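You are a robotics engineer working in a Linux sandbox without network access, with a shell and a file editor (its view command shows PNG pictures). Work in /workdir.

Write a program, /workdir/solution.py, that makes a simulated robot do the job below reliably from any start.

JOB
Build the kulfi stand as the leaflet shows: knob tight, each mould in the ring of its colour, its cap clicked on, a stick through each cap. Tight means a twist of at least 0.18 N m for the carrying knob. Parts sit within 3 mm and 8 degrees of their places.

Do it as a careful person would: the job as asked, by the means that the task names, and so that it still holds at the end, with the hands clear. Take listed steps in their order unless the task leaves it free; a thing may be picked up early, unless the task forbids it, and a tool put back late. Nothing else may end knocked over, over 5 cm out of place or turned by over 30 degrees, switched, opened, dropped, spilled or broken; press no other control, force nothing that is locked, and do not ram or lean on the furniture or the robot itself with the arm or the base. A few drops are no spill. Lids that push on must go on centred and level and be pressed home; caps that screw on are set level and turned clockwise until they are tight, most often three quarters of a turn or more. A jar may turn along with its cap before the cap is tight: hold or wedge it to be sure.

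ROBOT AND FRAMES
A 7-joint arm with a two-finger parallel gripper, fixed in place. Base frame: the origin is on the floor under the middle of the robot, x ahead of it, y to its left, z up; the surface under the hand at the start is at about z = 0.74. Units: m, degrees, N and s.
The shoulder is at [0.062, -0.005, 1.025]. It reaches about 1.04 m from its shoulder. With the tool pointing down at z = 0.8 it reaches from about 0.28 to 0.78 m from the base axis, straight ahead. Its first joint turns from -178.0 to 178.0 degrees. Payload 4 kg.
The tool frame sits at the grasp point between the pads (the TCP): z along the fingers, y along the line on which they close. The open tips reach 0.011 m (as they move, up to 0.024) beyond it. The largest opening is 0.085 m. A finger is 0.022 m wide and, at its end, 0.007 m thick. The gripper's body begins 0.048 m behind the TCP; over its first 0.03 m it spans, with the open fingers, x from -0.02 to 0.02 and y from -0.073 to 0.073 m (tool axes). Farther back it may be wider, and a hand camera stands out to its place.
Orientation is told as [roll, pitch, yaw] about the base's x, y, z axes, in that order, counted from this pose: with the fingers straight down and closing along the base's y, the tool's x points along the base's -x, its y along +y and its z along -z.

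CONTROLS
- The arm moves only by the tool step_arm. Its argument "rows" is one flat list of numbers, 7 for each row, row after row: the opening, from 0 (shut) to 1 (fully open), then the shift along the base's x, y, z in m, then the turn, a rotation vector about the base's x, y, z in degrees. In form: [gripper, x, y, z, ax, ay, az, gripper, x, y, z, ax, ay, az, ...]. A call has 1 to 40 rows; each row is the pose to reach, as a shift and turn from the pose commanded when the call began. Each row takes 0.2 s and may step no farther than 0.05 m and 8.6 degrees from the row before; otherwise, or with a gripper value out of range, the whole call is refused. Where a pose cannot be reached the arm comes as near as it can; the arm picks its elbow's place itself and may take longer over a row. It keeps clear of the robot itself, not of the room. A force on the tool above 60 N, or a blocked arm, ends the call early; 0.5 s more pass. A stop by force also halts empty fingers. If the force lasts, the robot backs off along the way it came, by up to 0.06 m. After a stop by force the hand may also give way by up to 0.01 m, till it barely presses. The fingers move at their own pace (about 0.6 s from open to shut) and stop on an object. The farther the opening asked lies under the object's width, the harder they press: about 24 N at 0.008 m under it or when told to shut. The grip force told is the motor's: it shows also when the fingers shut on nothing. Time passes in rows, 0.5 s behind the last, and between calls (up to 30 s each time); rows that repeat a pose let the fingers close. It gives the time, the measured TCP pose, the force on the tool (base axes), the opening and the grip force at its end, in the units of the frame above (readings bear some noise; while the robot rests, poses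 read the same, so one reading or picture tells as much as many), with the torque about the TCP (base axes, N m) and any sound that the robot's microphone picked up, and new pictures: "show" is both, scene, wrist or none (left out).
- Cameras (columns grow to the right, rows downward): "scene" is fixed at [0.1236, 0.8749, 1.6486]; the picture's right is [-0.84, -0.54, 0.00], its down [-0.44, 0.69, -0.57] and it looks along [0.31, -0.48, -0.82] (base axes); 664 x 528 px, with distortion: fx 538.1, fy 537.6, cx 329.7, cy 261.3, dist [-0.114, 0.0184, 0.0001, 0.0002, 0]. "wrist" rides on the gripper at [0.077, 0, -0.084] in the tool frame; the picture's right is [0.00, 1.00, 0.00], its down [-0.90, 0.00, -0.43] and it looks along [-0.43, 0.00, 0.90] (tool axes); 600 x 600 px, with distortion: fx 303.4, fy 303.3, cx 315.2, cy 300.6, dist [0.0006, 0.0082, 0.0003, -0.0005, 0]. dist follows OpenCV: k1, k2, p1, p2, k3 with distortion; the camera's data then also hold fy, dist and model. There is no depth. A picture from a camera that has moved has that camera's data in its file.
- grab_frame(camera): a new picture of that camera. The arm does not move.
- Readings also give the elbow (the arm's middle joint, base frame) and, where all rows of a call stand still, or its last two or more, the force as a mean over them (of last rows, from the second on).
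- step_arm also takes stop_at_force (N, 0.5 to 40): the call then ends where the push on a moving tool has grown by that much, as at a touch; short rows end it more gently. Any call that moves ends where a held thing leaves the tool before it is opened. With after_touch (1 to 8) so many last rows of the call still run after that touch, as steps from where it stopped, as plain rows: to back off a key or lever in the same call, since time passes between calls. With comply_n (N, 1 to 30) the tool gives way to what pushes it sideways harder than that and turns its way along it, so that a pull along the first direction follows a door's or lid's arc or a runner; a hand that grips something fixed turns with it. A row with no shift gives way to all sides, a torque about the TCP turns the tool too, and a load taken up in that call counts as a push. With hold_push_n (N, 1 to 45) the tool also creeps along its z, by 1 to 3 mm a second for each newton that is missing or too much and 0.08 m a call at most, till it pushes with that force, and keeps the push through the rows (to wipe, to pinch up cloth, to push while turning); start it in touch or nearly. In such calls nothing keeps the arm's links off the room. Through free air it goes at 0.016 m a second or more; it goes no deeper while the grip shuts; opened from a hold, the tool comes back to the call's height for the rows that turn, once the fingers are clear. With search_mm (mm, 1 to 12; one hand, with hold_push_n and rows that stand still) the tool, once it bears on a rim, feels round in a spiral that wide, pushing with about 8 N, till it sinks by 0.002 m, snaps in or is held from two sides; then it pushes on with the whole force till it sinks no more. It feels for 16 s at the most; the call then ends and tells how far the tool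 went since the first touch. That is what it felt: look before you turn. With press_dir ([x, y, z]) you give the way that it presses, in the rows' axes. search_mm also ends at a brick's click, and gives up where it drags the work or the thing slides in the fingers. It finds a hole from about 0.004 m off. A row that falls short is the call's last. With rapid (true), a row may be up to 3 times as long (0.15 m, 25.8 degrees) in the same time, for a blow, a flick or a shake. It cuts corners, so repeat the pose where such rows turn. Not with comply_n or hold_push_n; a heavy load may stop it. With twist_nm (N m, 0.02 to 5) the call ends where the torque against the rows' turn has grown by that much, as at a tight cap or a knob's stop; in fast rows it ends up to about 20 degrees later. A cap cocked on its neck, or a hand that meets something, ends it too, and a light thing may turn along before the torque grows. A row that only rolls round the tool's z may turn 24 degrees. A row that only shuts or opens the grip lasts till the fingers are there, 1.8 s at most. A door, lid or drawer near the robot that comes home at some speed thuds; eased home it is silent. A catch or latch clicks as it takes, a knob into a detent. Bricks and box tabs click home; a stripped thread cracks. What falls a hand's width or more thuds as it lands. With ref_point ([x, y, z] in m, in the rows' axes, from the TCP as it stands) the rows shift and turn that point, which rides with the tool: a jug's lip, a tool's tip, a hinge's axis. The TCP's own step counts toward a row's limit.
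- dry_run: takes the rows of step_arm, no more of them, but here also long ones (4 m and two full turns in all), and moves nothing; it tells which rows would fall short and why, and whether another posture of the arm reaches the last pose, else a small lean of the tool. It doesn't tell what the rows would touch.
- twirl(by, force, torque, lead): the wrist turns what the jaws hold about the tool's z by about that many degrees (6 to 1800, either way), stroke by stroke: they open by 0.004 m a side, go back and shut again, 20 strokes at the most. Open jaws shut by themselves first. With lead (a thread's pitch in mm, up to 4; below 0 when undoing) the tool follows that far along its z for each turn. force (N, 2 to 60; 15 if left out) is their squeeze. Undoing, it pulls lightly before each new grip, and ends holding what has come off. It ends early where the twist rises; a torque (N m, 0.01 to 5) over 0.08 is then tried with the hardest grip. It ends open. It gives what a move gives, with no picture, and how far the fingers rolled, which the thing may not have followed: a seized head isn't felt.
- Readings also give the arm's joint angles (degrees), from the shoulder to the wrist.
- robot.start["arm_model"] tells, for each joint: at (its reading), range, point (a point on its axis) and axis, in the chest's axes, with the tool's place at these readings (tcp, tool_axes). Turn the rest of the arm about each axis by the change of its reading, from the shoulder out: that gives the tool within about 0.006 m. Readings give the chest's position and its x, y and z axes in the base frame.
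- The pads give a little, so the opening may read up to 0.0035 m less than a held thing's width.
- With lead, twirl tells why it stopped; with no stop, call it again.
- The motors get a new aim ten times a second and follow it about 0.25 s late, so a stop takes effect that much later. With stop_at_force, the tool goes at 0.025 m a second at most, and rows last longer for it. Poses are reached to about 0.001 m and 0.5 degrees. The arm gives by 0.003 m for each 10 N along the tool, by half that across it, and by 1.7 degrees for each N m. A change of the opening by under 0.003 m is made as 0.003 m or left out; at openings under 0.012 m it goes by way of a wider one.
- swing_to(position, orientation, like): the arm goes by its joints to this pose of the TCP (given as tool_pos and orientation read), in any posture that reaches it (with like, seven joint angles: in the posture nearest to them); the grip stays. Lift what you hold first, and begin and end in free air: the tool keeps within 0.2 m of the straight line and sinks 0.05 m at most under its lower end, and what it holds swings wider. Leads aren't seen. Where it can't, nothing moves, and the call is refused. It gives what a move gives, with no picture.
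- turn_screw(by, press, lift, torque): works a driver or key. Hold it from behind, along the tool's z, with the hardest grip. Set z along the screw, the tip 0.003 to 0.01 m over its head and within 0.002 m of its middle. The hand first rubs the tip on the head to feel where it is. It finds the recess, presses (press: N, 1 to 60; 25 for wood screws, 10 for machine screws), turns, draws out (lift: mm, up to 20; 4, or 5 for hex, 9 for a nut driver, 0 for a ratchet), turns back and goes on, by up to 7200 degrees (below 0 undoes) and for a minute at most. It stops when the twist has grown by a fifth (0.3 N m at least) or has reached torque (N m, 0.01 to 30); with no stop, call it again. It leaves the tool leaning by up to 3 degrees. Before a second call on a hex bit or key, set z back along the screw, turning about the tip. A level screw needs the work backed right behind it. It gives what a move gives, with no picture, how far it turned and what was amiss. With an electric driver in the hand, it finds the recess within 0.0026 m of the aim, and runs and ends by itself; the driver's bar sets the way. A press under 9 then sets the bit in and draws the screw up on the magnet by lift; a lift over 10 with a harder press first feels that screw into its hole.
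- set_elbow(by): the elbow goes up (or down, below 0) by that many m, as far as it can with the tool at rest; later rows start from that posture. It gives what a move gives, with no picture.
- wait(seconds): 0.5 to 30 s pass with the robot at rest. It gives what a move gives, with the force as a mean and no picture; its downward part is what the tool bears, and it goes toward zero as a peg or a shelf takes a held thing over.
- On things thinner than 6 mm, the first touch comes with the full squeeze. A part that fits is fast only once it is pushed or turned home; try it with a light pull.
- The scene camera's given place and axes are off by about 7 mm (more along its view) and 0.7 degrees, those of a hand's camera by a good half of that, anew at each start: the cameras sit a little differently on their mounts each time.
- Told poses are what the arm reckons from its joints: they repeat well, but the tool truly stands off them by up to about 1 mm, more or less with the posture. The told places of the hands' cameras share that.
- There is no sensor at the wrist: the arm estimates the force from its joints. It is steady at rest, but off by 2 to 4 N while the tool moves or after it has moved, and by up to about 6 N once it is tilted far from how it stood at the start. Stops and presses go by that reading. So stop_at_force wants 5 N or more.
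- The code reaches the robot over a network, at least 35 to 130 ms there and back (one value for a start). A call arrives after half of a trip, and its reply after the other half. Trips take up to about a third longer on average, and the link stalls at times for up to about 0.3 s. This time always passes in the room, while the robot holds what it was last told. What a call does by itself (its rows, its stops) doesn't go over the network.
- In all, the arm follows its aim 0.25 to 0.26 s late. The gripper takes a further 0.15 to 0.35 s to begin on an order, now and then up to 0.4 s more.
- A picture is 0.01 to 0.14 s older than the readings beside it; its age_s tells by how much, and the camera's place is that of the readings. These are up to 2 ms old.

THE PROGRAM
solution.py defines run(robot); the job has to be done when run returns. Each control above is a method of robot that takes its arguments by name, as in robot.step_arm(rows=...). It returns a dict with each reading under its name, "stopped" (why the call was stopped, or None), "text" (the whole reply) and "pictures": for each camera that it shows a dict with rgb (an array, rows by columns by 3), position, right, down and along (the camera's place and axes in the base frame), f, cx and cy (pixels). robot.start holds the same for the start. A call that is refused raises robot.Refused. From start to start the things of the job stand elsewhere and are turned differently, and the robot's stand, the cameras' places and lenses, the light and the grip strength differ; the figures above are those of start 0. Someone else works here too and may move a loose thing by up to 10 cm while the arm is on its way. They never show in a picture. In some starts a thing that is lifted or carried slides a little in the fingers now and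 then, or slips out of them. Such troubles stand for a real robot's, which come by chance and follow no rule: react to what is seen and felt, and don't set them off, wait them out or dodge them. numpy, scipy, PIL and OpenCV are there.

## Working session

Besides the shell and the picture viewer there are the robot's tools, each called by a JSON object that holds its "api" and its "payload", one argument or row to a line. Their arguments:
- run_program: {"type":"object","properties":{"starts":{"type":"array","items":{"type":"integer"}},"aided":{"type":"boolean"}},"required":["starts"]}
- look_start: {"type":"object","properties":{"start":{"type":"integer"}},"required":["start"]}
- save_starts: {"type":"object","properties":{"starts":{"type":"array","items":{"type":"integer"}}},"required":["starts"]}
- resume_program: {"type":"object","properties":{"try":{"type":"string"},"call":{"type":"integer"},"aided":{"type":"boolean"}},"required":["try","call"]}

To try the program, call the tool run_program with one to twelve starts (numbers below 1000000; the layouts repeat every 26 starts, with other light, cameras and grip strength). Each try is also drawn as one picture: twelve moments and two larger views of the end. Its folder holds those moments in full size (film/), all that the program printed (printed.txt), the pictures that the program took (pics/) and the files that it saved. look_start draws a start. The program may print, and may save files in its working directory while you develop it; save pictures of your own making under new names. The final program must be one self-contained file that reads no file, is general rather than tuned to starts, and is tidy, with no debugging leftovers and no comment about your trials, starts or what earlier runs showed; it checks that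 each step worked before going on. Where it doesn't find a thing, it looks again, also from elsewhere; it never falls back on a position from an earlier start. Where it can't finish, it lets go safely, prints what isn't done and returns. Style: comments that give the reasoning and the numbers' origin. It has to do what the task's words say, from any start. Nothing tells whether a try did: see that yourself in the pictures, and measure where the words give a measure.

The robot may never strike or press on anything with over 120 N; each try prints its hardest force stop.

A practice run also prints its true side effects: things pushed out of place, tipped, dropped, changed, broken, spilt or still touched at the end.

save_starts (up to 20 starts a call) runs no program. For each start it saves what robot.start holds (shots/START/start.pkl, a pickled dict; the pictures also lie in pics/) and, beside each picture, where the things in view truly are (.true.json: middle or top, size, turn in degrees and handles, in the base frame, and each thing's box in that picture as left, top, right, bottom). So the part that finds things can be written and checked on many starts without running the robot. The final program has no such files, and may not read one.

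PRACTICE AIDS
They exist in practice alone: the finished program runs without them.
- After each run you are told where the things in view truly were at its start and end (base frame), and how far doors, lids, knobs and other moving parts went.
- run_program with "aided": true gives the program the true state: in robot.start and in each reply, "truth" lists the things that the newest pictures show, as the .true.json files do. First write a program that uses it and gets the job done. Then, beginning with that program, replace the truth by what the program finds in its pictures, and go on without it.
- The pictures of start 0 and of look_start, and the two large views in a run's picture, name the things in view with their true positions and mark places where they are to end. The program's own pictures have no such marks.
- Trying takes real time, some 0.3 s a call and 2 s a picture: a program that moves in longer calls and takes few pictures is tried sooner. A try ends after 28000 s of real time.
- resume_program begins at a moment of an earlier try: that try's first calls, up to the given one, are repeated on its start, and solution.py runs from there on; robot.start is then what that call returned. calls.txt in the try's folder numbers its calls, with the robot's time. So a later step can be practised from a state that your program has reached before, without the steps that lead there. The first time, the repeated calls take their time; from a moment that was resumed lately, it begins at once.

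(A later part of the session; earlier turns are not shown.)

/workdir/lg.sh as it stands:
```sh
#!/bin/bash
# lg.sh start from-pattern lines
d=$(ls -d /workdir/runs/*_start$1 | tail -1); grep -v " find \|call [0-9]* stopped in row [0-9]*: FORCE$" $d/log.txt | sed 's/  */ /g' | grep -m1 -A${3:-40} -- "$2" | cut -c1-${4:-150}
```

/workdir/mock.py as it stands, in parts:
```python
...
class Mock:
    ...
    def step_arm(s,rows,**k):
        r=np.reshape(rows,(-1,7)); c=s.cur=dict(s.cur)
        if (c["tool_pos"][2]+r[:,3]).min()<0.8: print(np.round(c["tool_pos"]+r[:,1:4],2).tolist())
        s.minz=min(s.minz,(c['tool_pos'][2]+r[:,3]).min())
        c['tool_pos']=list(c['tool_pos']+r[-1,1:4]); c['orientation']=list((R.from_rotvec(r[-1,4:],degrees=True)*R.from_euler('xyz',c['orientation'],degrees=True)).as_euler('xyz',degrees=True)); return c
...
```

{"api": "run_program", "payload": {
  "starts": [0,1,2,4],
  "aided": true
}}

```text
start 0: the program ran to its end; ended at 1158 s after 434 calls; force stops 0; side effects: roti cloth was pushed out of place; picture: runs/013_start0/film.png
truly, at the start (base frame, m): kulfi stand middle [0.628, 0.313, 0.806], turned -90.0 degrees; drip dish middle [0.705, 0.505, 0.759], turned -90.0 degrees; holder plate middle [0.493, 0.656, 0.765], turned -154.0 degrees; spacer tube middle [0.57, 0.181, 0.771], turned -17.0 degrees; red mould middle [0.715, 0.017, 0.786], turned -90.0 degrees; bamboo stick middle [0.53, 0.157, 0.812], turned -90.0 degrees; yellow mould middle [0.501, 0.008, 0.786], turned -6.0 degrees; bamboo stick middle [0.53, 0.122, 0.812], turned -90.0 degrees; green mould middle [0.814, 0.052, 0.776], turned -56.0 degrees; bamboo stick middle [0.53, 0.087, 0.812], turned -90.0 degrees; blue mould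 middle [0.715, 0.087, 0.786], turned -90.0 degrees; bamboo stick middle [0.53, 0.052, 0.812], turned -90.0 degrees; carrying knob middle [0.483, 0.138, 0.766], turned -63.0 degrees; red mould cap middle [0.641, 0.161, 0.76], turned -94.0 degrees; yellow mould cap middle [0.802, -0.099, 0.75], turned -114.0 degrees; green mould cap middle [0.63, 0.087, 0.76], turned -90.0 degrees
truly, at the end (base frame, m): kulfi stand middle [0.533, 0.297, 0.806], turned 122.0 degrees; drip dish middle [0.533, 0.297, 0.759], turned -148.0 degrees; holder plate middle [0.533, 0.297, 0.807], turned 122.0 degrees; spacer tube middle [0.533, 0.297, 0.838], turned -155.0 degrees; red mould middle [0.582, 0.286, 0.79], turned 23.0 degrees; bamboo stick middle [0.352, 0.087, 0.813], turned -104.0 degrees; yellow mould middle [0.543, 0.347, 0.79], turned -40.0 degrees; green mould middle [0.483, 0.309, 0.79], turned -38.0 degrees; carrying knob middle [0.533, 0.297, 0.876], turned 163.0 degrees; red mould cap middle [0.461, 0.093, 0.76], turned -90.0 degrees; yellow mould cap middle [0.802, -0.099, 0.75], turned -114.0 degrees; green mould cap middle [0.443, 0.019, 0.76], turned -88.0 degrees; blue mould cap middle [0.463, -0.051, 0.76], turned -83.0 degrees; plate board middle [0.619, 0.54, 0.749], turned -90.0 degrees
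EXC Setback('the blue mould could not be put in')

start 1: the program ran to its end; ended at 1115 s after 459 calls; force stops 0; side effects: none; picture: runs/013_start1/film.png
truly, at the start (base frame, m): kulfi stand middle [0.646, 0.208, 0.806], turned -89.0 degrees; drip dish middle [0.703, 0.415, 0.759], turned -91.0 degrees; holder plate middle [0.518, 0.573, 0.764], turned 87.0 degrees; spacer tube middle [0.544, -0.104, 0.771], turned -9.0 degrees; red mould middle [0.715, -0.083, 0.786], turned -90.0 degrees; bamboo stick middle [0.53, 0.057, 0.812], turned -90.0 degrees; yellow mould middle [0.666, 0.053, 0.786], turned 119.0 degrees; bamboo stick middle [0.53, 0.022, 0.812], turned -90.0 degrees; green mould middle [0.666, -0.155, 0.786], turned -180.0 degrees; bamboo stick middle [0.53, -0.013, 0.812], turned -90.0 degrees; blue mould middle [0.715, -0.013, 0.786], turned -90.0 degrees; bamboo stick middle [0.53, -0.048, 0.812], turned -90.0 degrees; carrying knob middle [0.495, -0.165, 0.766], turned 64.0 degrees; red mould cap middle [0.598, 0.051, 0.76], turned -179.0 degrees; yellow mould cap middle [0.794, -0.114, 0.75], turned -10.0 degrees; green mould cap middle [0.63, -0.013, 0.76], turned -90.0 degrees
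truly, at the end (base frame, m): kulfi stand middle [0.647, 0.209, 0.806], turned -89.0 degrees; drip dish middle [0.647, 0.209, 0.759], turned 0.0 degrees; holder plate middle [0.647, 0.208, 0.807], turned -89.0 degrees; spacer tube middle [0.647, 0.209, 0.838], turned 88.0 degrees; red mould middle [0.612, 0.244, 0.79], turned -104.0 degrees; bamboo stick middle [0.684, 0.173, 0.82], turned 140.0 degrees; yellow mould middle [0.612, 0.172, 0.79], turned 150.0 degrees; bamboo stick middle [0.648, 0.24, 0.806], turned -138.0 degrees; green mould middle [0.684, 0.173, 0.79], turned 166.0 degrees; bamboo stick middle [0.53, -0.013, 0.812], turned -90.0 degrees; blue mould middle [0.683, 0.245, 0.79], turned -4.0 degrees; bamboo stick middle [0.683, 0.245, 0.821], turned 37.0 degrees; carrying knob middle [0.647, 0.209, 0.876], turned 97.0 degrees; red mould cap middle [0.612, 0.244, 0.827], turned 141.0 degrees; yellow mould cap middle [0.612, 0.172, 0.827], turned 7.0 degrees; green mould cap middle [0.684, 0.173, 0.827], turned -110.0 degrees
EXC Setback('the stick for the red cap could not be put in')

start 2: the program ran to its end; ended at 936 s after 407 calls; force stops 0; side effects: kulfi yellow stick is still touched; picture: runs/013_start2/film.png
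truly, at the start (base frame, m): kulfi stand middle [0.657, 0.247, 0.806], turned -87.0 degrees; drip dish middle [0.702, 0.465, 0.759], turned -89.0 degrees; holder plate middle [0.534, 0.533, 0.767], turned -89.0 degrees; spacer tube middle [0.495, -0.058, 0.771], turned -145.0 degrees; red mould middle [0.715, -0.033, 0.786], turned -90.0 degrees; bamboo stick middle [0.53, 0.107, 0.812], turned -90.0 degrees; yellow mould middle [0.715, 0.107, 0.786], turned -90.0 degrees; bamboo stick middle [0.53, 0.072, 0.812], turned -90.0 degrees; green mould middle [0.673, -0.115, 0.786], turned 40.0 degrees; bamboo stick middle [0.53, 0.037, 0.812], turned -90.0 degrees; blue mould middle [0.715, 0.037, 0.786], turned -90.0 degrees; bamboo stick middle [0.53, 0.002, 0.812], turned -90.0 degrees; carrying knob middle [0.485, 0.016, 0.766], turned -143.0 degrees; red mould cap middle [0.607, 0.103, 0.76], turned 172.0 degrees; yellow mould cap middle [0.805, -0.119, 0.75], turned -146.0 degrees; green mould cap middle [0.63, 0.037, 0.76], turned -90.0 degrees
truly, at the end (base frame, m): kulfi stand middle [0.657, 0.247, 0.806], turned -88.0 degrees; drip dish middle [0.657, 0.247, 0.759], turned -90.0 degrees; holder plate middle [0.657, 0.248, 0.807], turned -89.0 degrees; spacer tube middle [0.658, 0.247, 0.838], turned -134.0 degrees; red mould middle [0.621, 0.283, 0.79], turned -117.0 degrees; bamboo stick middle [0.693, 0.285, 0.821], turned -139.0 degrees; yellow mould middle [0.623, 0.211, 0.79], turned -82.0 degrees; bamboo stick middle [0.62, 0.283, 0.928], turned -66.0 degrees; green mould middle [0.694, 0.213, 0.79], turned 26.0 degrees; bamboo stick middle [0.53, 0.037, 0.812], turned -90.0 degrees; blue mould middle [0.693, 0.285, 0.79], turned -103.0 degrees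; bamboo stick middle [0.694, 0.213, 0.821], turned 155.0 degrees; carrying knob middle [0.657, 0.247, 0.876], turned -127.0 degrees; red mould cap middle [0.621, 0.283, 0.827], turned 149.0 degrees; yellow mould cap middle [0.623, 0.211, 0.827], turned -102.0 degrees; green mould cap middle [0.694, 0.213, 0.827], turned -100.0 degrees
EXC Setback('the stick for the red cap could not be put in')

start 4: the program ran to its end; ended at 582 s after 221 calls; force stops 0; side effects: none; picture: runs/013_start4/film.png
truly, at the start (base frame, m): kulfi stand middle [0.66, 0.215, 0.806], turned -90.0 degrees; drip dish middle [0.705, 0.405, 0.759], turned -90.0 degrees; holder plate middle [0.511, 0.481, 0.767], turned 101.0 degrees; spacer tube middle [0.518, 0.093, 0.771], turned -109.0 degrees; red mould middle [0.715, -0.083, 0.786], turned -90.0 degrees; bamboo stick middle [0.53, 0.057, 0.812], turned -90.0 degrees; yellow mould middle [0.567, 0.064, 0.786], turned 93.0 degrees; bamboo stick middle [0.53, 0.022, 0.812], turned -90.0 degrees; green mould middle [0.791, -0.063, 0.776], turned -37.0 degrees; bamboo stick middle [0.53, -0.013, 0.812], turned -90.0 degrees; blue mould middle [0.512, -0.104, 0.786], turned -177.0 degrees; bamboo stick middle [0.53, -0.048, 0.812], turned -90.0 degrees; carrying knob middle [0.571, -0.175, 0.766], turned 105.0 degrees; red mould cap middle [0.636, 0.075, 0.76], turned 114.0 degrees; yellow mould cap middle [0.654, -0.184, 0.76], turned 173.0 degrees; green mould cap middle [0.63, -0.013, 0.76], turned -90.0 degrees
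truly, at the end (base frame, m): kulfi stand middle [0.465, 0.098, 0.812], turned 176.0 degrees; drip dish middle [0.468, 0.097, 0.764], turned -93.0 degrees; holder plate middle [0.465, 0.098, 0.813], turned 176.0 degrees; spacer tube middle [0.463, 0.099, 0.844], turned 8.0 degrees; red mould middle [0.718, -0.03, 0.786], turned -108.0 degrees; bamboo stick middle [0.584, 0.16, 0.812], turned -118.0 degrees; yellow mould middle [0.622, 0.155, 0.786], turned 76.0 degrees; bamboo stick middle [0.574, 0.126, 0.812], turned -108.0 degrees; green mould middle [0.791, -0.063, 0.776], turned -37.0 degrees; bamboo stick middle [0.806, 0.067, 0.748], turned 176.0 degrees; blue mould middle [0.678, -0.331, 0.758], turned -141.0 degrees; bamboo stick middle [0.552, 0.06, 0.812], turned -72.0 degrees; carrying knob middle [0.459, 0.099, 0.887], turned -21.0 degrees; red mould cap middle [0.699, 0.147, 0.76], turned 96.0 degrees; yellow mould cap middle [0.63, -0.106, 0.76], turned 155.0 degrees; green mould cap middle [0.664, 0.064, 0.76], turned -109.0 degrees
EXC Setback('the knob could not be put in')
```

```bash
cd /workdir && ./lg.sh 1 "== knob" 60 230 | sed "s/'//g"
```

```text
 224.0 == knob final cost 0.9 slant 0 w 33/47 tcp [ 0. 0. 36.] call 80
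 231.7 close pic 26 [-0.1 0.2 0.2 0. 0. 0. ] sup 0.68/0.70 seen 1.0 err [-1.1 -0. -1.4] tilt 0.0/0 0.87
 233.8 close pic 27 [0.3 0. 1.1 0. 0. 0. ] sup 0.65/0.66 seen 2.0 err [-0.8 -0. -0.3] tilt 0.0/0 0.92
 236.1 at grasp [ 0.59 0.31 -0.35] F [ 0.3 -0.9 1.5]
 237.5 closed 33.6 20.1 F [ 0.3 -0.6 1.7]
 246.5 held pic 28 [ 0.5 -0.4 -0.1 0.3 -0. 0. ] sup 0.65/0.64 seen 0.7 err [-0.8 -0.4 -0.4] tilt 0.3/0
 246.5 stand pic 28 [0.3 0. 0.1 0. 0. 0. ] sup 0.75/0.78 seen 1.8 err [0.3 0.2 0.1] tilt 0.0/0
 248.6 held pic 29 [ 0.5 -0.4 -0.1 0. 0.2 0. ] sup 0.63/0.62 seen 0.7 err [-0.4 -0.5 -0.9] tilt 0.4/0
 248.6 stand pic 29 [-0. -0.1 -0.2 0. 0. -0. ] sup 0.76/0.77 seen 3.4 err [ 0.3 0.2 -0.2] tilt 0.0/0
 252.2 lowered -5.0 [-0.6 -0.47 7.41] F [-1.4 -2.6 1.3]
 259.6 z 162.6 F [-2.1 -0.7 4.2] T [-0.21 0.05 -0.01] w 33.6 stroke 160 0.6 False
 263.0 z 162.7 F [0.4 1.1 1.1] T [-0.2 0.01 -0.02] w 41.2 open [(stand, [0.646, 0.209, 0.806], -89.0, 0), (plate, [0.646, 0.208, 0.807], -90.0, 0), ( knob, [0.646, 0.209, 0.883], -61.0, 0)]
 275.3 z 162.4 F [1.2 0.3 0.2] T [-0.08 0.08 0.05] w 33.6 shut
 285.0 z 161.2 F [-0.8 -2.3 2.6] T [-0.1 0.14 0.11] w 33.6 stroke 480 1.7 False
 287.9 z 161.4 F [ 0.3 -1.1 0. ] T [ 0.03 -0.02 0.11] w 41.2 open [(stand, [0.646, 0.209, 0.806], -89.0, 0), (plate, [0.647, 0.208, 0.807], -90.0, 0), ( knob, [0.646, 0.209, 0.882], -21.0, 0)]
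 300.2 z 161.4 F [ 0.7 -0.4 0.1] T [-0.25 0.07 0.13] w 34.0 shut
 308.8 z 160.3 F [ 0.6 -0.3 4.2] T [-0.17 0.16 0.12] w 34.0 stroke 800 2.8 False
 311.5 z 160.3 F [0.9 0.4 1. ] T [-0.16 0.17 0.08] w 41.6 open [(stand, [0.646, 0.209, 0.806], -89.0, 0), (plate, [0.647, 0.208, 0.807], -90.0, 0), ( knob, [0.646, 0.209, 0.881], 19.0, 0)]
 323.8 z 160.3 F [-0.2 -2.2 0.4] T [0. 0.18 0.15] w 34.0 shut
 332.3 z 159.0 F [-1.8 -2.1 3.3] T [-0.19 0.13 -0.01] w 34.0 stroke 1120 3.9 False
 335.2 z 159.2 F [ 0.5 -0.4 0. ] T [-0.2 0.01 0.01] w 41.6 open [(stand, [0.646, 0.209, 0.806], -89.0, 0), (plate, [0.647, 0.208, 0.807], -90.0, 0), ( knob, [0.646, 0.209, 0.879], 59.0, 0)]
 347.5 z 158.9 F [-0.1 -1.4 -0.2] T [-0.03 -0.06 0.08] w 33.6 shut
 356.9 z 157.9 F [-0.7 -1.8 4.3] T [-0.1 0.26 0.05] w 33.6 stroke 1440 5.0 False
 359.8 z 157.8 F [ 0.1 -1. 0.7] T [0.03 0.13 0.04] w 41.6 open [(stand, [0.646, 0.209, 0.806], -89.0, 0), (plate, [0.647, 0.208, 0.807], -90.0, 0), ( knob, [0.646, 0.209, 0.878], 99.0, 0)]
 372.1 z 157.9 F [ 1. -0.4 0.7] T [-0.11 0.16 0.03] w 33.6 shut
 382.6 z 156.9 F [-1.6 -1.3 1.2] T [-0.28 0. 0.08] w 33.6 stroke 1760 6.1 False
 385.6 z 156.9 F [-0.4 0.6 0.1] T [-0.3 -0.13 0.08] w 41.2 open [(stand, [0.646, 0.209, 0.806], -89.0, 0), (plate, [0.647, 0.208, 0.807], -90.0, 0), ( knob, [0.646, 0.209, 0.877], 139.0, 0)]
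 397.8 z 157.2 F [ 0.1 -0.6 0.8] T [-0.31 0. 0.04] w 33.6 shut
 406.8 z 155.9 F [ 1.7 -1.6 3.3] T [-0.17 -0.06 -0.06] w 33.6 stroke 2080 7.2 False
 409.7 z 156.1 F [-0.1 0.2 0. ] T [-0.24 -0.13 0. ] w 41.6 open [(stand, [0.646, 0.209, 0.806], -89.0, 0), (plate, [0.647, 0.208, 0.807], -90.0, 0), ( knob, [0.646, 0.209, 0.876], 179.0, 0)]
 422.0 z 155.7 F [-0.8 -1.2 -0.7] T [ 0.06 -0.11 0.02] w 34.0 shut
 424.8 call 144 stopped in row 12: the torque grew by the amount asked
 424.8 z 155.2 F [0.6 0.8 0.4] T [-0.38 0.14 -0.14] w 33.6 stroke 2160 7.4 True
 426.9 z 155.2 F [0.1 0.7 0.8] T [-0.29 -0.32 0.19] w 33.6 wound
 428.9 z 155.2 F [-0.2 0. 0.8] T [-0.31 -0.09 0.05] w 41.6 open [(stand, [0.646, 0.209, 0.806], -89.0, 0), (plate, [0.647, 0.208, 0.807], -90.0, 0), ( knob, [0.646, 0.209, 0.876], 103.0, 0)]
 433.6 z 155.8 F [ 0.7 1.6 -0.8] T [-0.13 -0.02 0.15] w 33.6 shut
 434.6 call 150 stopped in row 2: the torque grew by the amount asked
 434.6 z 155.7 F [ 1.7 -0.3 0.4] T [ 0.02 0.22 -0.22] w 33.6 stroke 2160 7.4 True
 436.7 z 155.7 F [-1.2 0.9 0.8] T [-0.39 0.36 0.26] w 33.6 wound
 438.9 z 155.7 F [ 0.8 -0.7 0.1] T [-0.07 0.14 0.01] w 41.6 open [(stand, [0.646, 0.209, 0.806], -89.0, 0), (plate, [0.647, 0.208, 0.807], -90.0, 0), ( knob, [0.646, 0.209, 0.876], 97.0, 0)]
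 442.1 stand pic 39 [ 0.2 0.2 -0.2 0. 0. 0.2] sup 0.83/0.82 seen 2.1 err [ 0.5 -0.6 -0.2] tilt 0.0/0
 442.1 placed pic 39 [-0. -0.1 -0.3 0. 0. 0. ] sup 0.67/0.69 seen 1.0 err [ 0.5 -0.7 -0.9] tilt 0.0/0 0.3
 442.1 == blue mould final cost 1.0 slant 0 w 41/55 tcp [ 0. 0. 83.] call 156
 453.7 close pic 40 [-0.1 0. -0.2 0. 0. 0. ] sup 0.81/0.81 seen 1.0 err [-0.2 -0.3 -0.7] tilt 0.0/0 0.99
 455.8 close pic 41 [-0.4 0.4 -0.4 0. 0. 0. ] sup 0.82/0.81 seen 2.0 err [-0.5 0.1 -1. ] tilt 0.0/0 1.0
 457.8 at grasp [-0.37 0.23 -0.04] F [-0.1 -1.3 1. ]
 459.7 closed 39.5 21.7 F [ 0.1 -1.6 1.2]
 470.2 held pic 42 [0.5 0.1 0.1 0.1 0.7 0. ] sup 0.78/0.78 seen 0.8 err [-0. -0.5 -0.8] tilt 0.9/0
 470.2 stand pic 42 [ 0.1 -0.3 0.2 0. 0. -0.1] sup 0.75/0.76 seen 1.4 err [ 0.6 -1. 0.2] tilt 0.0/0
 472.3 held pic 43 [0.4 0.1 0.2 0. 0.8 0. ] sup 0.85/0.85 seen 0.8 err [-0.2 -0.8 -1.1] tilt 0.4/1
 472.3 stand pic 43 [-0.1 0.1 0.3 0. 0. -0. ] sup 0.74/0.74 seen 3.0 err [ 0.5 -0.9 0.3] tilt 0.0/0
 477.1 lowered 12.0 [-0.66 -0.32 11.65] F [ 0.5 -0.2 -0.3]
 481.5 lowered -5.0 [-0.06 0.08 -0.65] F [ 0. -0.1 0.9]
 485.0 stand pic 44 [-0.3 -0.1 -0.1 0. 0. -0. ] sup 0.71/0.72 seen 2.4 err [ 0.2 -0.9 -0.1] tilt 0.0/0
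 485.0 placed pic 44 [-0.2 -0.3 -0.5 0.4 -0.5 0. ] sup 0.71/0.77 seen 0.6 err [-0.1 -1.1 -0.5] tilt 0.6/0 0.6
 485.0 == green mould final cost 1.0 slant 0 w 41/55 tcp [ 0. 0. 83.] call 173
 494.6 close pic 45 [-0.8 0.6 -0.4 0. 0. 0. ] sup 0.74/0.74 seen 1.0 err [-1.1 -0.1 -1.7] tilt 0.0/0 0.92
 496.7 close pic 46 [-0.2 0.2 0.5 0. 0. 0. ] sup 0.76/0.76 seen 2.0 err [-1.3 0.1 -1.2] tilt 0.0/0 0.95
 498.7 at grasp [-0.28 -0.1 -0.69] F [0.6 0. 0.7]
 500.1 closed 39.5 17.1 F [ 0.7 -0.2 1.3]
 508.6 held pic 47 [-0.1 0.2 0.3 -0.2 0.5 0. ] sup 0.82/0.82 seen 0.7 err [-0.4 -0.4 -0.9] tilt 0.8/0
```

View /workdir/runs/013_start4/film.png

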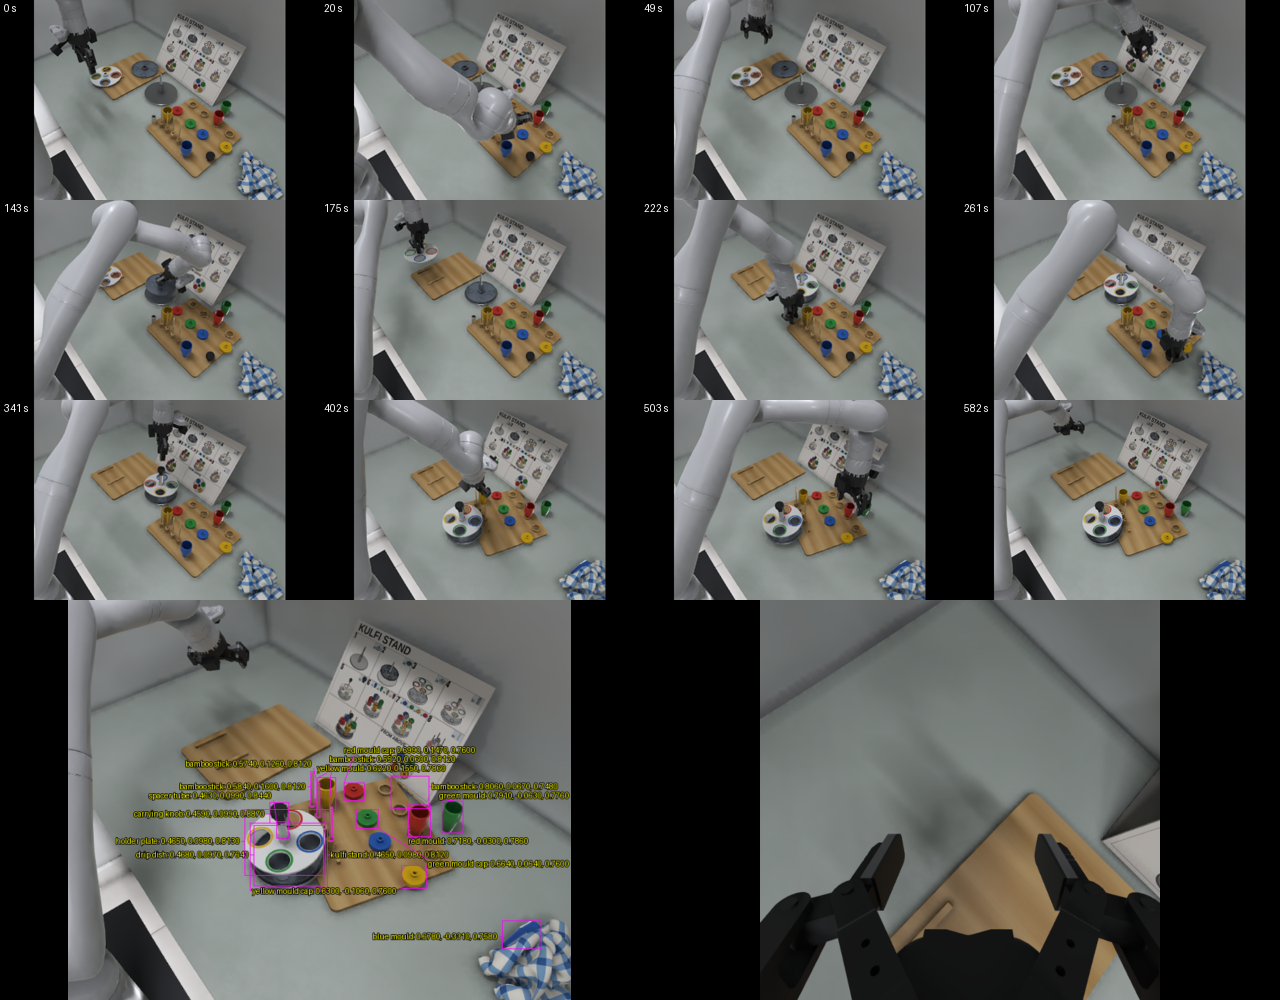

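```bash
cd /workdir && ./lg.sh 4 "== knob" 28 200 | sed "s/'//g"; echo; ./lg.sh 0 "== knob" 70 200 | sed "s/'//g" | grep -v "shut$\|close pic\|held pic"
```

```text
 247.9 == knob final cost 0.9 slant 0 w 33/47 tcp [ 0. 0. 36.] call 82
 255.6 close pic 26 [-0.4 0.1 -0.1 0. 0. 0. ] sup 0.75/0.76 seen 1.0 err [-0.2 0.5 -1.3] tilt 0.0/0 0.99
 257.7 close pic 27 [ 0.2 -0. 0.6 0. 0. 0. ] sup 0.67/0.67 seen 2.0 err [-0.1 0.5 -0.8] tilt 0.0/0 0.99
 260.0 at grasp [ 0.46 0.22 -0.7 ] F [ 1.6 -1.1 0.1]
 261.4 closed 33.6 24.1 F [ 1.3 -0.5 1.1]
 269.1 aim off 1.06 0.14 F [1.2 1. 0. ]
 269.9 held pic 28 [-0.1 -0.2 -0.2 -0.2 -0.7 0. ] sup 0.64/0.66 seen 0.7 err [-0.4 0.6 -0.8] tilt 0.5/0
 269.9 stand pic 28 [ 0.5 0.1 -0.2 0. 0. 0. ] sup 0.86/0.86 seen 1.8 err [-0.2 0.7 -0.2] tilt 0.0/0
 272.2 held pic 29 [-0.1 -0.2 -0.2 -0.3 -0.6 0. ] sup 0.63/0.63 seen 0.7 err [ 0.3 -0.2 -0.8] tilt 0.3/1
 272.2 stand pic 29 [-0. -0. -0.5 0. 0. -0. ] sup 0.88/0.88 seen 3.4 err [-0.2 0.7 -0.5] tilt 0.0/0
 276.1 lowered -5.0 [ 0.08 -0.54 7.67] F [ 0.9 -1.1 0.2]
 282.3 call 97 stopped in row 20: the torque grew by the amount asked
 282.3 z 162.3 F [ 2.8 -0.5 1.7] T [0.06 0.35 0.43] w 33.6 stroke 160 0.6 True
 284.4 z 162.3 F [ 1.3 -0.8 1. ] T [0. 0.39 0.17] w 33.6 wound
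 286.3 z 162.3 F [ 1.2 -0.5 0.4] T [-0.02 0.38 0.14] w 41.2 open [(stand, [0.66, 0.215, 0.806], -90.0, 0), (plate, [0.66, 0.216, 0.807], -90.0, 0), ( knob, [0.66, 0.215, 0.883], -26.0, 0)]
 298.6 z 162.8 F [ 1.2 -2.9 0.6] T [0.28 0.31 0.21] w 33.6 shut
 307.1 z 161.4 F [ 0.5 -0.6 3.8] T [-0.16 0.16 0.13] w 33.6 stroke 480 1.7 False
 310.0 z 161.5 F [1. 0.4 0.4] T [-0.07 0.13 0.06] w 41.2 open [(stand, [0.66, 0.215, 0.806], -90.0, 0), (plate, [0.66, 0.216, 0.807], -90.0, 0), ( knob, [0.66, 0.215, 0.882], 13.0, 0)]
 322.2 z 161.1 F [-0.5 -0.2 0.3] T [ 0.09 0.03 -0.01] w 33.6 shut
 324.6 call 111 stopped in row 7: the torque grew by the amount asked
 324.6 z 161.0 F [0.3 0.7 2.8] T [-0.2 0.35 0.19] w 33.6 stroke 528 1.8 True
 326.7 z 160.9 F [ 2.1 -0.3 1.1] T [0.01 0.36 0.23] w 33.6 wound
 329.1 z 160.9 F [2. 0. 1.] T [0. 0.35 0.23] w 41.2 open [(stand, [0.66, 0.215, 0.806], -90.0, 0), (plate, [0.66, 0.216, 0.807], -90.0, 0), ( knob, [0.66, 0.215, 0.882], -37.0, 0)]
 332.4 stand pic 33 [ 0.1 -0.2 -0.2 0. 0. -0.2] sup 0.76/0.76 seen 2.1 err [-0. 0.5 -0.2] tilt 0.0/0
 332.4 placed pic 33 [-0.7 -0.2 5.6 1.6 1.4 0. ] sup 0.75/0.49 seen 1.0 err [-0.7 0.3 -1. ] tilt 2.1/0 5.7
 332.4 == knob final cost 1.0 slant 0 w 33/47 tcp [ 0. 0. 36.] call 117
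 341.6 close pic 34 [ 0.4 0. -0.4 -0.8 -1.2 0. ] sup 0.67/0.70 seen 1.0 err [-0.3 0.3 -1.3] tilt 0.8/0 0.98
 343.7 close pic 35 [ 0.4 -0.4 0.5 -1.6 -1.4 0. ] sup 0.69/0.69 seen 2.0 err [ 0. -0.1 -0.8] tilt 1.4/0 0.98
 346.1 at grasp [ 0.09 0.3 -0.45] F [ 0.4 -0.7 1.2]

 247.1 == knob final cost 1.4 slant 4 w 33/47 tcp [-1. 0. 36.] call 83
 260.0 at grasp [ 0.32 -0.63 -0.1 ] F [ 0.4 -0.1 1.1]
 261.6 closed 33.7 22.0 F [ 0.3 -0.2 1. ]
 269.2 stand pic 28 [ 0.1 -0.1 -0.1 0. 0. -0. ] sup 0.84/0.85 seen 1.7 err [ 1.1 -0.9 -0.1] tilt 0.0/0
 271.4 stand pic 29 [-0.1 0. -0.1 0. 0. -0. ] sup 0.83/0.83 seen 3.3 err [ 1. -0.8 -0.1] tilt 0.0/0
 275.2 lowered -5.0 [-0.28 0.16 8.65] F [ 1.9 0.8 -0.3]
 279.7 z 163.9 F [-0.2 1.7 2.8] T [-0.08 0.25 0.1 ] w 33.7 stroke 152 0.5 False
 282.7 z 163.9 F [ 0.6 0.4 -0.9] T [-0.02 0.16 0.03] w 41.1 open [(stand, [0.628, 0.312, 0.806], -90.0, 0), (plate, [0.629, 0.312, 0.807], -90.0, 0), ( knob, [0.628, 0.312, 0.883], 166.0, 0)]
 305.9 call 105 stopped in row 30: the torque grew by the amount asked
 305.9 z 162.9 F [-0.6 1.7 0.7] T [-0.02 0. 0.11] w 33.7 stroke 384 1.3 True
 308.1 z 162.8 F [-0.2 1.6 -0.5] T [-0.19 0. 0.13] w 33.7 wound
 310.4 z 162.8 F [ 0. 1.6 -0.4] T [-0.27 0.01 0.09] w 41.5 open [(stand, [0.628, 0.312, 0.806], -90.0, 0), (plate, [0.629, 0.312, 0.807], -90.0, 0), ( knob, [0.628, 0.312, 0.882], -72.0, 0)]
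 324.0 call 111 stopped in row 13: the torque grew by the amount asked
 324.0 z 163.7 F [0.6 1.8 0.2] T [-0.23 0.1 0.1 ] w 33.7 stroke 480 1.7 True
 326.2 z 163.7 F [0.8 2.1 0.1] T [-0.27 0.23 0.08] w 33.7 wound
 328.5 z 163.7 F [0.8 2. 0.3] T [-0.32 0.21 0.09] w 40.8 open [(stand, [0.628, 0.312, 0.806], -90.0, 0), (plate, [0.629, 0.312, 0.807], -90.0, 0), ( knob, [0.628, 0.312, 0.882], -174.0, 0)]
 332.0 stand pic 33 [ 0.1 -0.6 0.2 0. 0. 0.1] sup 0.80/0.80 seen 2.0 err [ 1.1 -0.4 0.2] tilt 0.0/0
 332.0 placed pic 33 [-0.3 0.6 7.3 0.2 -0.3 0. ] sup 0.62/0.31 seen 1.0 err [0.8 0.2 0.7] tilt 0.3/0 7.3
 332.0 == knob final cost 1.0 slant 0 w 33/47 tcp [ 0. 0. 36.] call 117
 342.6 at grasp [-0.06 0.26 -0.02] F [1. 1.2 0.1]
 344.0 closed 33.7 23.4 F [0.5 1.3 0.1]
 347.9 aim off 1.2 0.32 F [ 0.2 0.4 -13.3]
 348.7 TRUTH moved kulfi stand [0.628, 0.312, 0.806] [0.627, 0.312, 0.841] 1 pic 36
 348.7 TRUTH moved drip dish [0.629, 0.312, 0.759] [0.627, 0.312, 0.794] 1 pic 36
 348.7 TRUTH moved holder plate [0.629, 0.312, 0.807] [0.628, 0.311, 0.842] 1 pic 36
 348.7 TRUTH moved spacer tube [0.629, 0.313, 0.838] [0.628, 0.312, 0.873] 1 pic 36
 348.7 stand pic 36 [-0.2 0.1 -0.2 0. 0. -0.1] sup 0.22/0.27 seen 1.8 err [ 1.9 -0.3 -35.2] tilt 0.0/1
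 348.7 SETBACK the stand is not where it was F [ -0.2 0.4 -13.3]
 350.1 around stand F [ -0.3 0.2 -13.5]
 354.4 aim off 1.15 0.38 F [ 0.3 4.3 -13.2]
 355.2 TRUTH moved kulfi stand [0.627, 0.312, 0.841] [0.508, 0.2, 0.926] 17 pic 37
 355.2 TRUTH moved drip dish [0.627, 0.312, 0.794] [0.507, 0.214, 0.88] 17 pic 37
 355.2 TRUTH moved holder plate [0.628, 0.311, 0.842] [0.509, 0.199, 0.927] 18 pic 37
 355.2 TRUTH moved spacer tube [0.628, 0.312, 0.873] [0.51, 0.191, 0.956] 18 pic 37
 355.2 TRUTH moved yellow mould [0.501, 0.008, 0.786] [0.501, 0.001, 0.786] 0 pic 37
 355.2 TRUTH moved red mould cap [0.641, 0.161, 0.76] [0.638, 0.156, 0.76] 0 pic 37
 355.2 TRUTH moved green mould cap [0.63, 0.087, 0.76] [0.629, 0.082, 0.76] 0 pic 37
 360.7 TRUTH moved kulfi stand [0.508, 0.2, 0.926] [0.566, 0.25, 0.939] 8 pic 38
 360.7 TRUTH moved drip dish [0.507, 0.214, 0.88] [0.561, 0.253, 0.892] 8 pic 38
 360.7 TRUTH moved holder plate [0.509, 0.199, 0.927] [0.567, 0.25, 0.94] 9 pic 38
 360.7 TRUTH moved spacer tube [0.51, 0.191, 0.956] [0.571, 0.248, 0.971] 9 pic 38
 362.3 aim off 0.72 0.98 F [ -0.4 0.8 -13.6]
 363.3 TRUTH moved kulfi stand [0.566, 0.25, 0.939] [0.545, 0.289, 0.94] 9 pic 39
 363.3 TRUTH moved drip dish [0.561, 0.253, 0.892] [0.546, 0.281, 0.893] 9 pic 39
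 363.3 TRUTH moved holder plate [0.567, 0.25, 0.94] [0.546, 0.289, 0.941] 9 pic 39
 363.3 TRUTH moved spacer tube [0.571, 0.248, 0.971] [0.545, 0.294, 0.972] 9 pic 39
 365.4 aim off 1.32 0.56 F [ 0.2 0.8 -12.6]
 366.9 TRUTH moved kulfi stand [0.545, 0.289, 0.94] [0.468, 0.267, 0.923] 16 pic 40
 366.9 TRUTH moved drip dish [0.546, 0.281, 0.893] [0.477, 0.259, 0.877] 16 pic 40
 366.9 TRUTH moved holder plate [0.546, 0.289, 0.941] [0.468, 0.267, 0.924] 16 pic 40
 366.9 TRUTH moved spacer tube [0.545, 0.294, 0.972] [0.462, 0.274, 0.954] 16 pic 40
 366.9 gone pic 40 [-0. -0.6 -0.6 0. 0. 0. ] sup 0.31/0.31 seen 4.0 err [ 2.9 3.3 -0.4] tilt 0.0/0 0.9610983981693364 red cap
 377.9 aim off 1.52 0.8 F [ 2.5 4. -9.8]
 378.7 TRUTH moved kulfi stand [0.468, 0.267, 0.923] [0.545, -0.061, 0.949] 23 pic 41
 378.7 TRUTH moved drip dish [0.477, 0.259, 0.877] [0.559, -0.05, 0.906] 23 pic 41
 378.7 TRUTH moved holder plate [0.468, 0.267, 0.924] [0.544, -0.061, 0.95] 24 pic 41
 378.7 TRUTH moved spacer tube [0.462, 0.274, 0.954] [0.535, -0.069, 0.979] 24 pic 41
 378.7 TRUTH moved red mould [0.715, 0.014, 0.786] [0.686, -0.029, 0.786] 0 pic 41
 378.7 TRUTH moved yellow mould [0.501, 0.001, 0.786] [0.485, -0.105, 0.786] 0 pic 41
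 378.7 TRUTH moved blue mould [0.713, 0.084, 0.786] [0.664, 0.037, 0.786] 0 pic 41
 378.7 TRUTH moved red mould cap [0.638, 0.156, 0.76] [0.571, 0.084, 0.76] 0 pic 41
 378.7 TRUTH moved green mould cap [0.629, 0.082, 0.76] [0.584, 0.01, 0.76] 0 pic 41
```

```bash
cd /workdir && cat > solution.py <<'EOF'
import numpy as np
def run(robot):
    def go(g,angles,**k):
        return robot.step_arm(rows=[v for a in angles for v in (g/85,0,0,0,0,0,a)],**k)
    r=go(41,[0,0]); r=go(41,[8,16,24,32,40]) if r['joint angles'][6]<100 else r
    for step in (4,8,8,16,16,40,80,8,4):
        go(23,[0,0])
        w=go(23,list(-np.linspace(0,step,step//(2 if step<20 else 8)+1)[1:])+[-step]*2)
        w2=robot.wait(seconds=2)
        o=go(41,[0,0,0],show='wrist')
        print(step,w['ft_torque'][2],w2['ft_torque'][2],o['ft_torque'][2],w['width'],w['gripper_force'],[l for l in w['text'].split('\n') if 'heard' in l],[(t['name'][-5:],t['yaw']) for t in o['truth'] if t['name'][-4:] in('knob','tand','late')])
EOF
./lg.sh 1 "== blue cap" 24 200 | sed "s/'//g"; ./lg.sh 1 "== stick" 75 200 | sed "s/'//g" | grep -v "close pic\|stand pic"
```

```text
 598.4 == blue cap final cost 2.4 slant 0 w 14/28 tcp [ 0. 0. 37.] call 228
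 605.3 close pic 60 [-0.6 0.1 0.5 0. 0. 0. ] sup 0.68/0.68 seen 1.0 0.99
 607.5 close pic 61 [ 0.2 -0.1 0.3 0. 0. 0. ] sup 0.63/0.63 seen 1.9 1.0
 609.2 at grasp [-0.03 0.15 -0.56] F [ 0.6 -1. 0.9]
 610.6 closed 14.4 19.4 F [-0.2 -1.4 -0.1]
 619.7 held pic 62 [-0.6 0. -0.2 0.3 -0. 0. ] sup 0.53/0.55 seen 0.7 
 619.7 stand pic 62 [0.1 0. 0.5 0. 0. 0.1] sup 0.69/0.70 seen 1.9 err [ 0.5 -1. 0.5] tilt 0.0/0
 619.7 carrier pic 62 [-0.1 -0.1 -0.1 -0.1 0. 0. ] sup 0.68/0.68 seen 0.3 err [ 0.1 -1.2 -0.6] tilt 0.6/0
 622.0 held pic 63 [-0.4 -0.2 -0.4 0.6 -0.3 0. ] sup 0.51/0.56 seen 0.7 
 622.0 stand pic 63 [-0.1 -0. 0.3 0. 0. 0.1] sup 0.69/0.69 seen 3.3 err [ 0.5 -1. 0.3] tilt 0.0/0
 622.0 carrier pic 63 [-0. 0.4 -0. 0.3 0.2 0. ] sup 0.71/0.72 seen 0.3 err [ 0. -0.9 -0.6] tilt 0.7/0
 627.3 lowered -5.0 [0.66 0.19 1.23] F [ 0.6 -0.7 1.1]
 629.0 z 115.5 F [-1.4 -1. 11.2] T [-0.16 -0.06 0.01] w 14.1 0.8
 630.8 call 244 heard: snap
 630.8 z 113.3 F [-3.8 -2.4 19.9] T [-0.23 0.03 0.03] w 14.1 -1.4
 632.5 z 113.0 F [-7.2 -3.7 30.1] T [-0.33 0.19 0.03] w 14.1 -1.7
 634.3 z 112.9 F [-9. -3.9 38.4] T [-0.44 0.4 0.05] w 14.1 -1.8
 636.1 z 112.9 F [-10.7 -4.5 44.6] T [-0.45 0.51 0.07] w 14.1 -1.8
 642.0 stand pic 64 [-0. -0. 0.2 0. 0. 0. ] sup 0.61/0.62 seen 2.3 err [ 0.4 -1. 0.2] tilt 0.0/0
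 642.0 placed pic 64 [ 0.9 0.9 -0.2 -0.4 0.2 0. ] sup 0.48/0.50 seen 0.9 1.3
 642.0 == green cap final cost 2.4 slant 0 w 14/28 tcp [ 0. 0. 37.] call 251
 649.3 aim off 22.29 0.73 F [-0.3 -0.8 1.1]
 649.3 SETBACK the arm stopped short (None) F [-0.3 -0.8 1.1]
 649.3 == green cap final cost 2.4 slant 0 w 14/28 tcp [ 0. 0. 37.] call 253
 653.7 close pic 65 [-0. 0.2 0.3 0. 0. 0. ] sup 0.73/0.73 seen 1.0 err [-0.8 -0.2 -0.8] tilt 0.0/0 0.99
 784.8 == stick for the blue cap final cost 0.6 slant 0 w 5/19 tcp [ 0. 0. 120.] call 326
 793.4 aim off 15.61 0.74 F [ 0.7 -1.7 -1.3]
 793.4 SETBACK the arm stopped short (None) F [ 0.7 -1.7 -1.3]
 793.4 == stick for the blue cap final cost 0.6 slant 0 w 5/19 tcp [ 0. 0. 120.] call 328
 796.4 aim off 1.07 0.34 F [-0.1 -0.4 0.9]
 802.2 at grasp [0.44 0.13 0.44] F [ 0. -1. -0.5]
 803.6 closed 5.5 20.3 F [-0.3 -1.1 -0.4]
 816.5 held pic 82 [ 0.9 -0.4 0.1 0.1 -0.6 0. ] sup 0.78/0.79 seen 0.6 err [-0.2 -1. -1. ] tilt 0.4/0
 816.5 carrier pic 82 [ 0.5 0.2 -0. 0. -0.4 0. ] sup 0.73/0.73 seen 1.0 err [-0.2 -0.4 -0.6] tilt 1.0/0
 819.0 held pic 83 [ 0.3 -0.4 0. -0.2 1.1 0. ] sup 0.81/0.81 seen 0.6 err [ 0.4 0.6 -0.3] tilt 1.7/0
 819.0 carrier pic 83 [ 0.6 0.3 -0. 0.1 -0.4 0. ] sup 0.71/0.71 seen 1.7 err [ 0.1 -0.2 -0.6] tilt 1.3/0
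 827.8 lowered -5.0 [0.41 0.47 1.17] F [-0.3 -0.5 1.2]
 831.4 placed pic 84 [-0.2 -0. 0. 0.2 -0.3 0. ] sup 0.79/0.66 seen 0.4 err [ 0.9 -0.1 -2.3] tilt 0.3/1 0.4
 831.4 == stick for the green cap final cost 0.5 slant 0 w 5/19 tcp [ 0. 0. 120.] call 345
 843.0 at grasp [-0. -0.37 -0.25] F [-0.1 -0.6 0.9]
 844.4 closed 5.5 19.6 F [-0.6 -0.3 1. ]
 853.5 aim off 1.29 0.0 F [-0.3 -0.8 0.7]
 854.2 held pic 87 [-0.1 -0.2 1.4 -0.5 -1.2 0. ] sup 0.87/0.74 seen 0.6 err [ 0.7 -0.3 0.6] tilt 1.4/1
 854.2 carrier pic 87 [ 0.2 -0.2 -0. 0.2 -0.2 0. ] sup 0.65/0.67 seen 1.0 err [-0. -1. -0.7] tilt 1.0/0
 856.7 held pic 88 [-0.1 -0.2 0. 0.2 0.2 0. ] sup 0.85/0.80 seen 0.6 err [ 0.5 -0.8 1. ] tilt 0.4/1
 856.7 carrier pic 88 [ 0.5 0.2 -0. 0.3 -0.4 0. ] sup 0.66/0.66 seen 1.9 err [ 0.1 -0.9 -0.7] tilt 1.2/0
 865.2 lowered -5.0 [ 0.57 -0.01 2.61] F [ 0. -0.4 0.8]
 868.9 placed pic 89 [-0.4 -0.1 0. -0.6 -0.2 0. ] sup 0.82/0.81 seen 0.4 err [-0.1 -1.1 -1.4] tilt 0.6/0 0.4
 868.9 == stick for the red cap final cost 0.5 slant 0 w 5/19 tcp [ 0. 0. 120.] call 362
 883.0 at grasp [-0.4 -0.37 -0.97] F [-0.8 0.6 1. ]
 884.4 closed 5.5 19.8 F [-0.3 -0.7 1.1]
 893.9 aim off 1.3 0.0 F [-0.1 -0.6 -0.1]
 894.7 held pic 92 [-1.3 -0.1 -0.1 0.3 0.4 0. ] sup 0.73/0.81 seen 0.6 err [-8.8 6. -1.2] tilt 0.1/11
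 894.7 carrier pic 92 [-0.1 -0. 0. 0.1 0. 0. ] sup 0.52/0.52 seen 0.9 err [ 1. -0.3 -0.3] tilt 0.8/0
 897.1 held pic 93 [-0.9 -0.1 -0.1 0.3 -0.7 0. ] sup 0.72/0.77 seen 0.6 err [-9.3 6.1 -1.4] tilt 1.1/11
 897.1 carrier pic 93 [ 0.1 0. -0. 0.1 -0.1 0. ] sup 0.56/0.56 seen 1.7 err [ 1.1 -0.4 -0.3] tilt 0.9/0
 902.9 lowered -5.0 [ 0.78 0.01 42.4 ] F [-0.3 -0.4 1.8]
 906.3 lowered -5.0 [-0.42 3.31 8.8 ] F [ 0.3 -1.1 -0.2]
 915.5 call 378 the tool went since the first touch: [-0.0014, 0.0036, -0.0057]|stopped in row 3: it sank and bears again, or is held from two sides
 915.5 searched [-1.72 7.61 0. ] 2.5 F [ 0.5 -1.1 1.4]
 917.9 lowered -5.0 [0.7 0.4 3.4] F [ 0.7 0.1 -0.6]
 921.8 placed pic 94 [ 1.2 -0.8 -5.1 6.7 9.9 0. ] sup 0.59/0.07 seen 0.4 err [-36. 2.5 8.1] tilt 11.9/90 5.2
 921.8 == stick for the red cap final cost 1.5 slant 8 w 5/19 tcp [ -1. 0. 135.] call 382
 930.1 aim off 2.16 0.0 F [ 0.3 -0.7 -0.6]
 930.9 SETBACK something has been moved F [ 0.5 -0.8 -0.5]
 930.9 around stick for the red cap F [ 0.5 -0.8 -0.5]
 938.0 aim off 1.08 0.26 F [-0.2 -0.8 -1.4]
 943.7 == stick for the red cap final cost inf call 394
 943.7 SETBACK there is no way to grip the stick for the red cap F [ 0.4 -1.1 1.3]
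 943.7 around stick for the red cap F [ 0.4 -1.1 1.3]
1114.8 Traceback (most recent call last):
 File "solution.py", line 2172, in run
 try: _run(robot)
 ~~~~^^^^^^^
 File "solution.py", line 2110, in run
 Builder(robot).build()
 ~~~~~~~~~~~~~~~~~~~~^^
 File "solution.py", line 2106, in build
 self.assemble(part)
 ~~~~~~~~~~~~~^^^^^^
 File "solution.py", line 2097, in assemble
 raise Setback(f"the {part.name} could not be put in")
<run_path>.Setback: the stick for the red cap could not be put in

1114.8 END calls 459 pics 126 cpu 252
```

{"api": "resume_program", "payload": {
  "try": "013_start1",
  "call": 145,
  "aided": true
}}

```text
start 1: the program ran to its end; ended at 497 s after 38 calls; force stops 0; side effects: none; picture: runs/014_start1/film.png
truly, at the start (base frame, m): kulfi stand middle [0.646, 0.208, 0.806], turned -89.0 degrees; drip dish middle [0.703, 0.415, 0.759], turned -91.0 degrees; holder plate middle [0.518, 0.573, 0.764], turned 87.0 degrees; spacer tube middle [0.544, -0.104, 0.771], turned -9.0 degrees; red mould middle [0.715, -0.083, 0.786], turned -90.0 degrees; bamboo stick middle [0.53, 0.057, 0.812], turned -90.0 degrees; yellow mould middle [0.666, 0.053, 0.786], turned 119.0 degrees; bamboo stick middle [0.53, 0.022, 0.812], turned -90.0 degrees; green mould middle [0.666, -0.155, 0.786], turned -180.0 degrees; bamboo stick middle [0.53, -0.013, 0.812], turned -90.0 degrees; blue mould middle [0.715, -0.013, 0.786], turned -90.0 degrees; bamboo stick middle [0.53, -0.048, 0.812], turned -90.0 degrees; carrying knob middle [0.495, -0.165, 0.766], turned 64.0 degrees; red mould cap middle [0.598, 0.051, 0.76], turned -179.0 degrees; yellow mould cap middle [0.794, -0.114, 0.75], turned -10.0 degrees; green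 mould cap middle [0.63, -0.013, 0.76], turned -90.0 degrees
truly, at the end (base frame, m): kulfi stand middle [0.646, 0.209, 0.806], turned -89.0 degrees; drip dish middle [0.647, 0.209, 0.759], turned 0.0 degrees; holder plate middle [0.647, 0.208, 0.807], turned -90.0 degrees; spacer tube middle [0.647, 0.209, 0.838], turned 87.0 degrees; red mould middle [0.715, -0.083, 0.786], turned -90.0 degrees; bamboo stick middle [0.53, 0.057, 0.812], turned -90.0 degrees; yellow mould middle [0.666, 0.053, 0.786], turned 119.0 degrees; bamboo stick middle [0.53, 0.022, 0.812], turned -90.0 degrees; green mould middle [0.666, -0.155, 0.786], turned -180.0 degrees; bamboo stick middle [0.53, -0.013, 0.812], turned -90.0 degrees; blue mould middle [0.715, -0.013, 0.786], turned -90.0 degrees; bamboo stick middle [0.53, -0.048, 0.812], turned -90.0 degrees; carrying knob middle [0.646, 0.209, 0.876], turned 93.0 degrees; red mould cap middle [0.598, 0.051, 0.76], turned -179.0 degrees; yellow mould cap middle [0.794, -0.114, 0.75], turned -10.0 degrees; green mould cap middle [0.63, -0.013, 0.76], turned -90.0 degrees
4 0.18 -0.13 -0.02 0.0336 19.8 [] [('stand', -89.0), ('plate', -90.0), (' knob', 102.0)]
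8 0.22 0.07 0.05 0.0336 19.9 [] [('stand', -89.0), ('plate', -90.0), (' knob', 99.0)]
8 0.28 0.17 0.12 0.034 19.8 [] [('stand', -89.0), ('plate', -90.0), (' knob', 96.0)]
16 0.25 0.08 0.08 0.0336 18.8 [] [('stand', -89.0), ('plate', -90.0), (' knob', 96.0)]
16 0.36 0.14 0.03 0.0336 19.0 [] [('stand', -89.0), ('plate', -90.0), (' knob', 95.0)]
40 0.39 0.19 0.14 0.0336 19.8 [] [('stand', -89.0), ('plate', -90.0), (' knob', 94.0)]
80 0.24 0.07 -0.03 0.0336 19.6 [] [('stand', -89.0), ('plate', -90.0), (' knob', 94.0)]
8 0.25 -0.03 0.01 0.0336 19.8 [] [('stand', -89.0), ('plate', -90.0), (' knob', 93.0)]
4 0.29 0.1 0.02 0.0336 20.2 [] [('stand', -89.0), ('plate', -90.0), (' knob', 93.0)]
```

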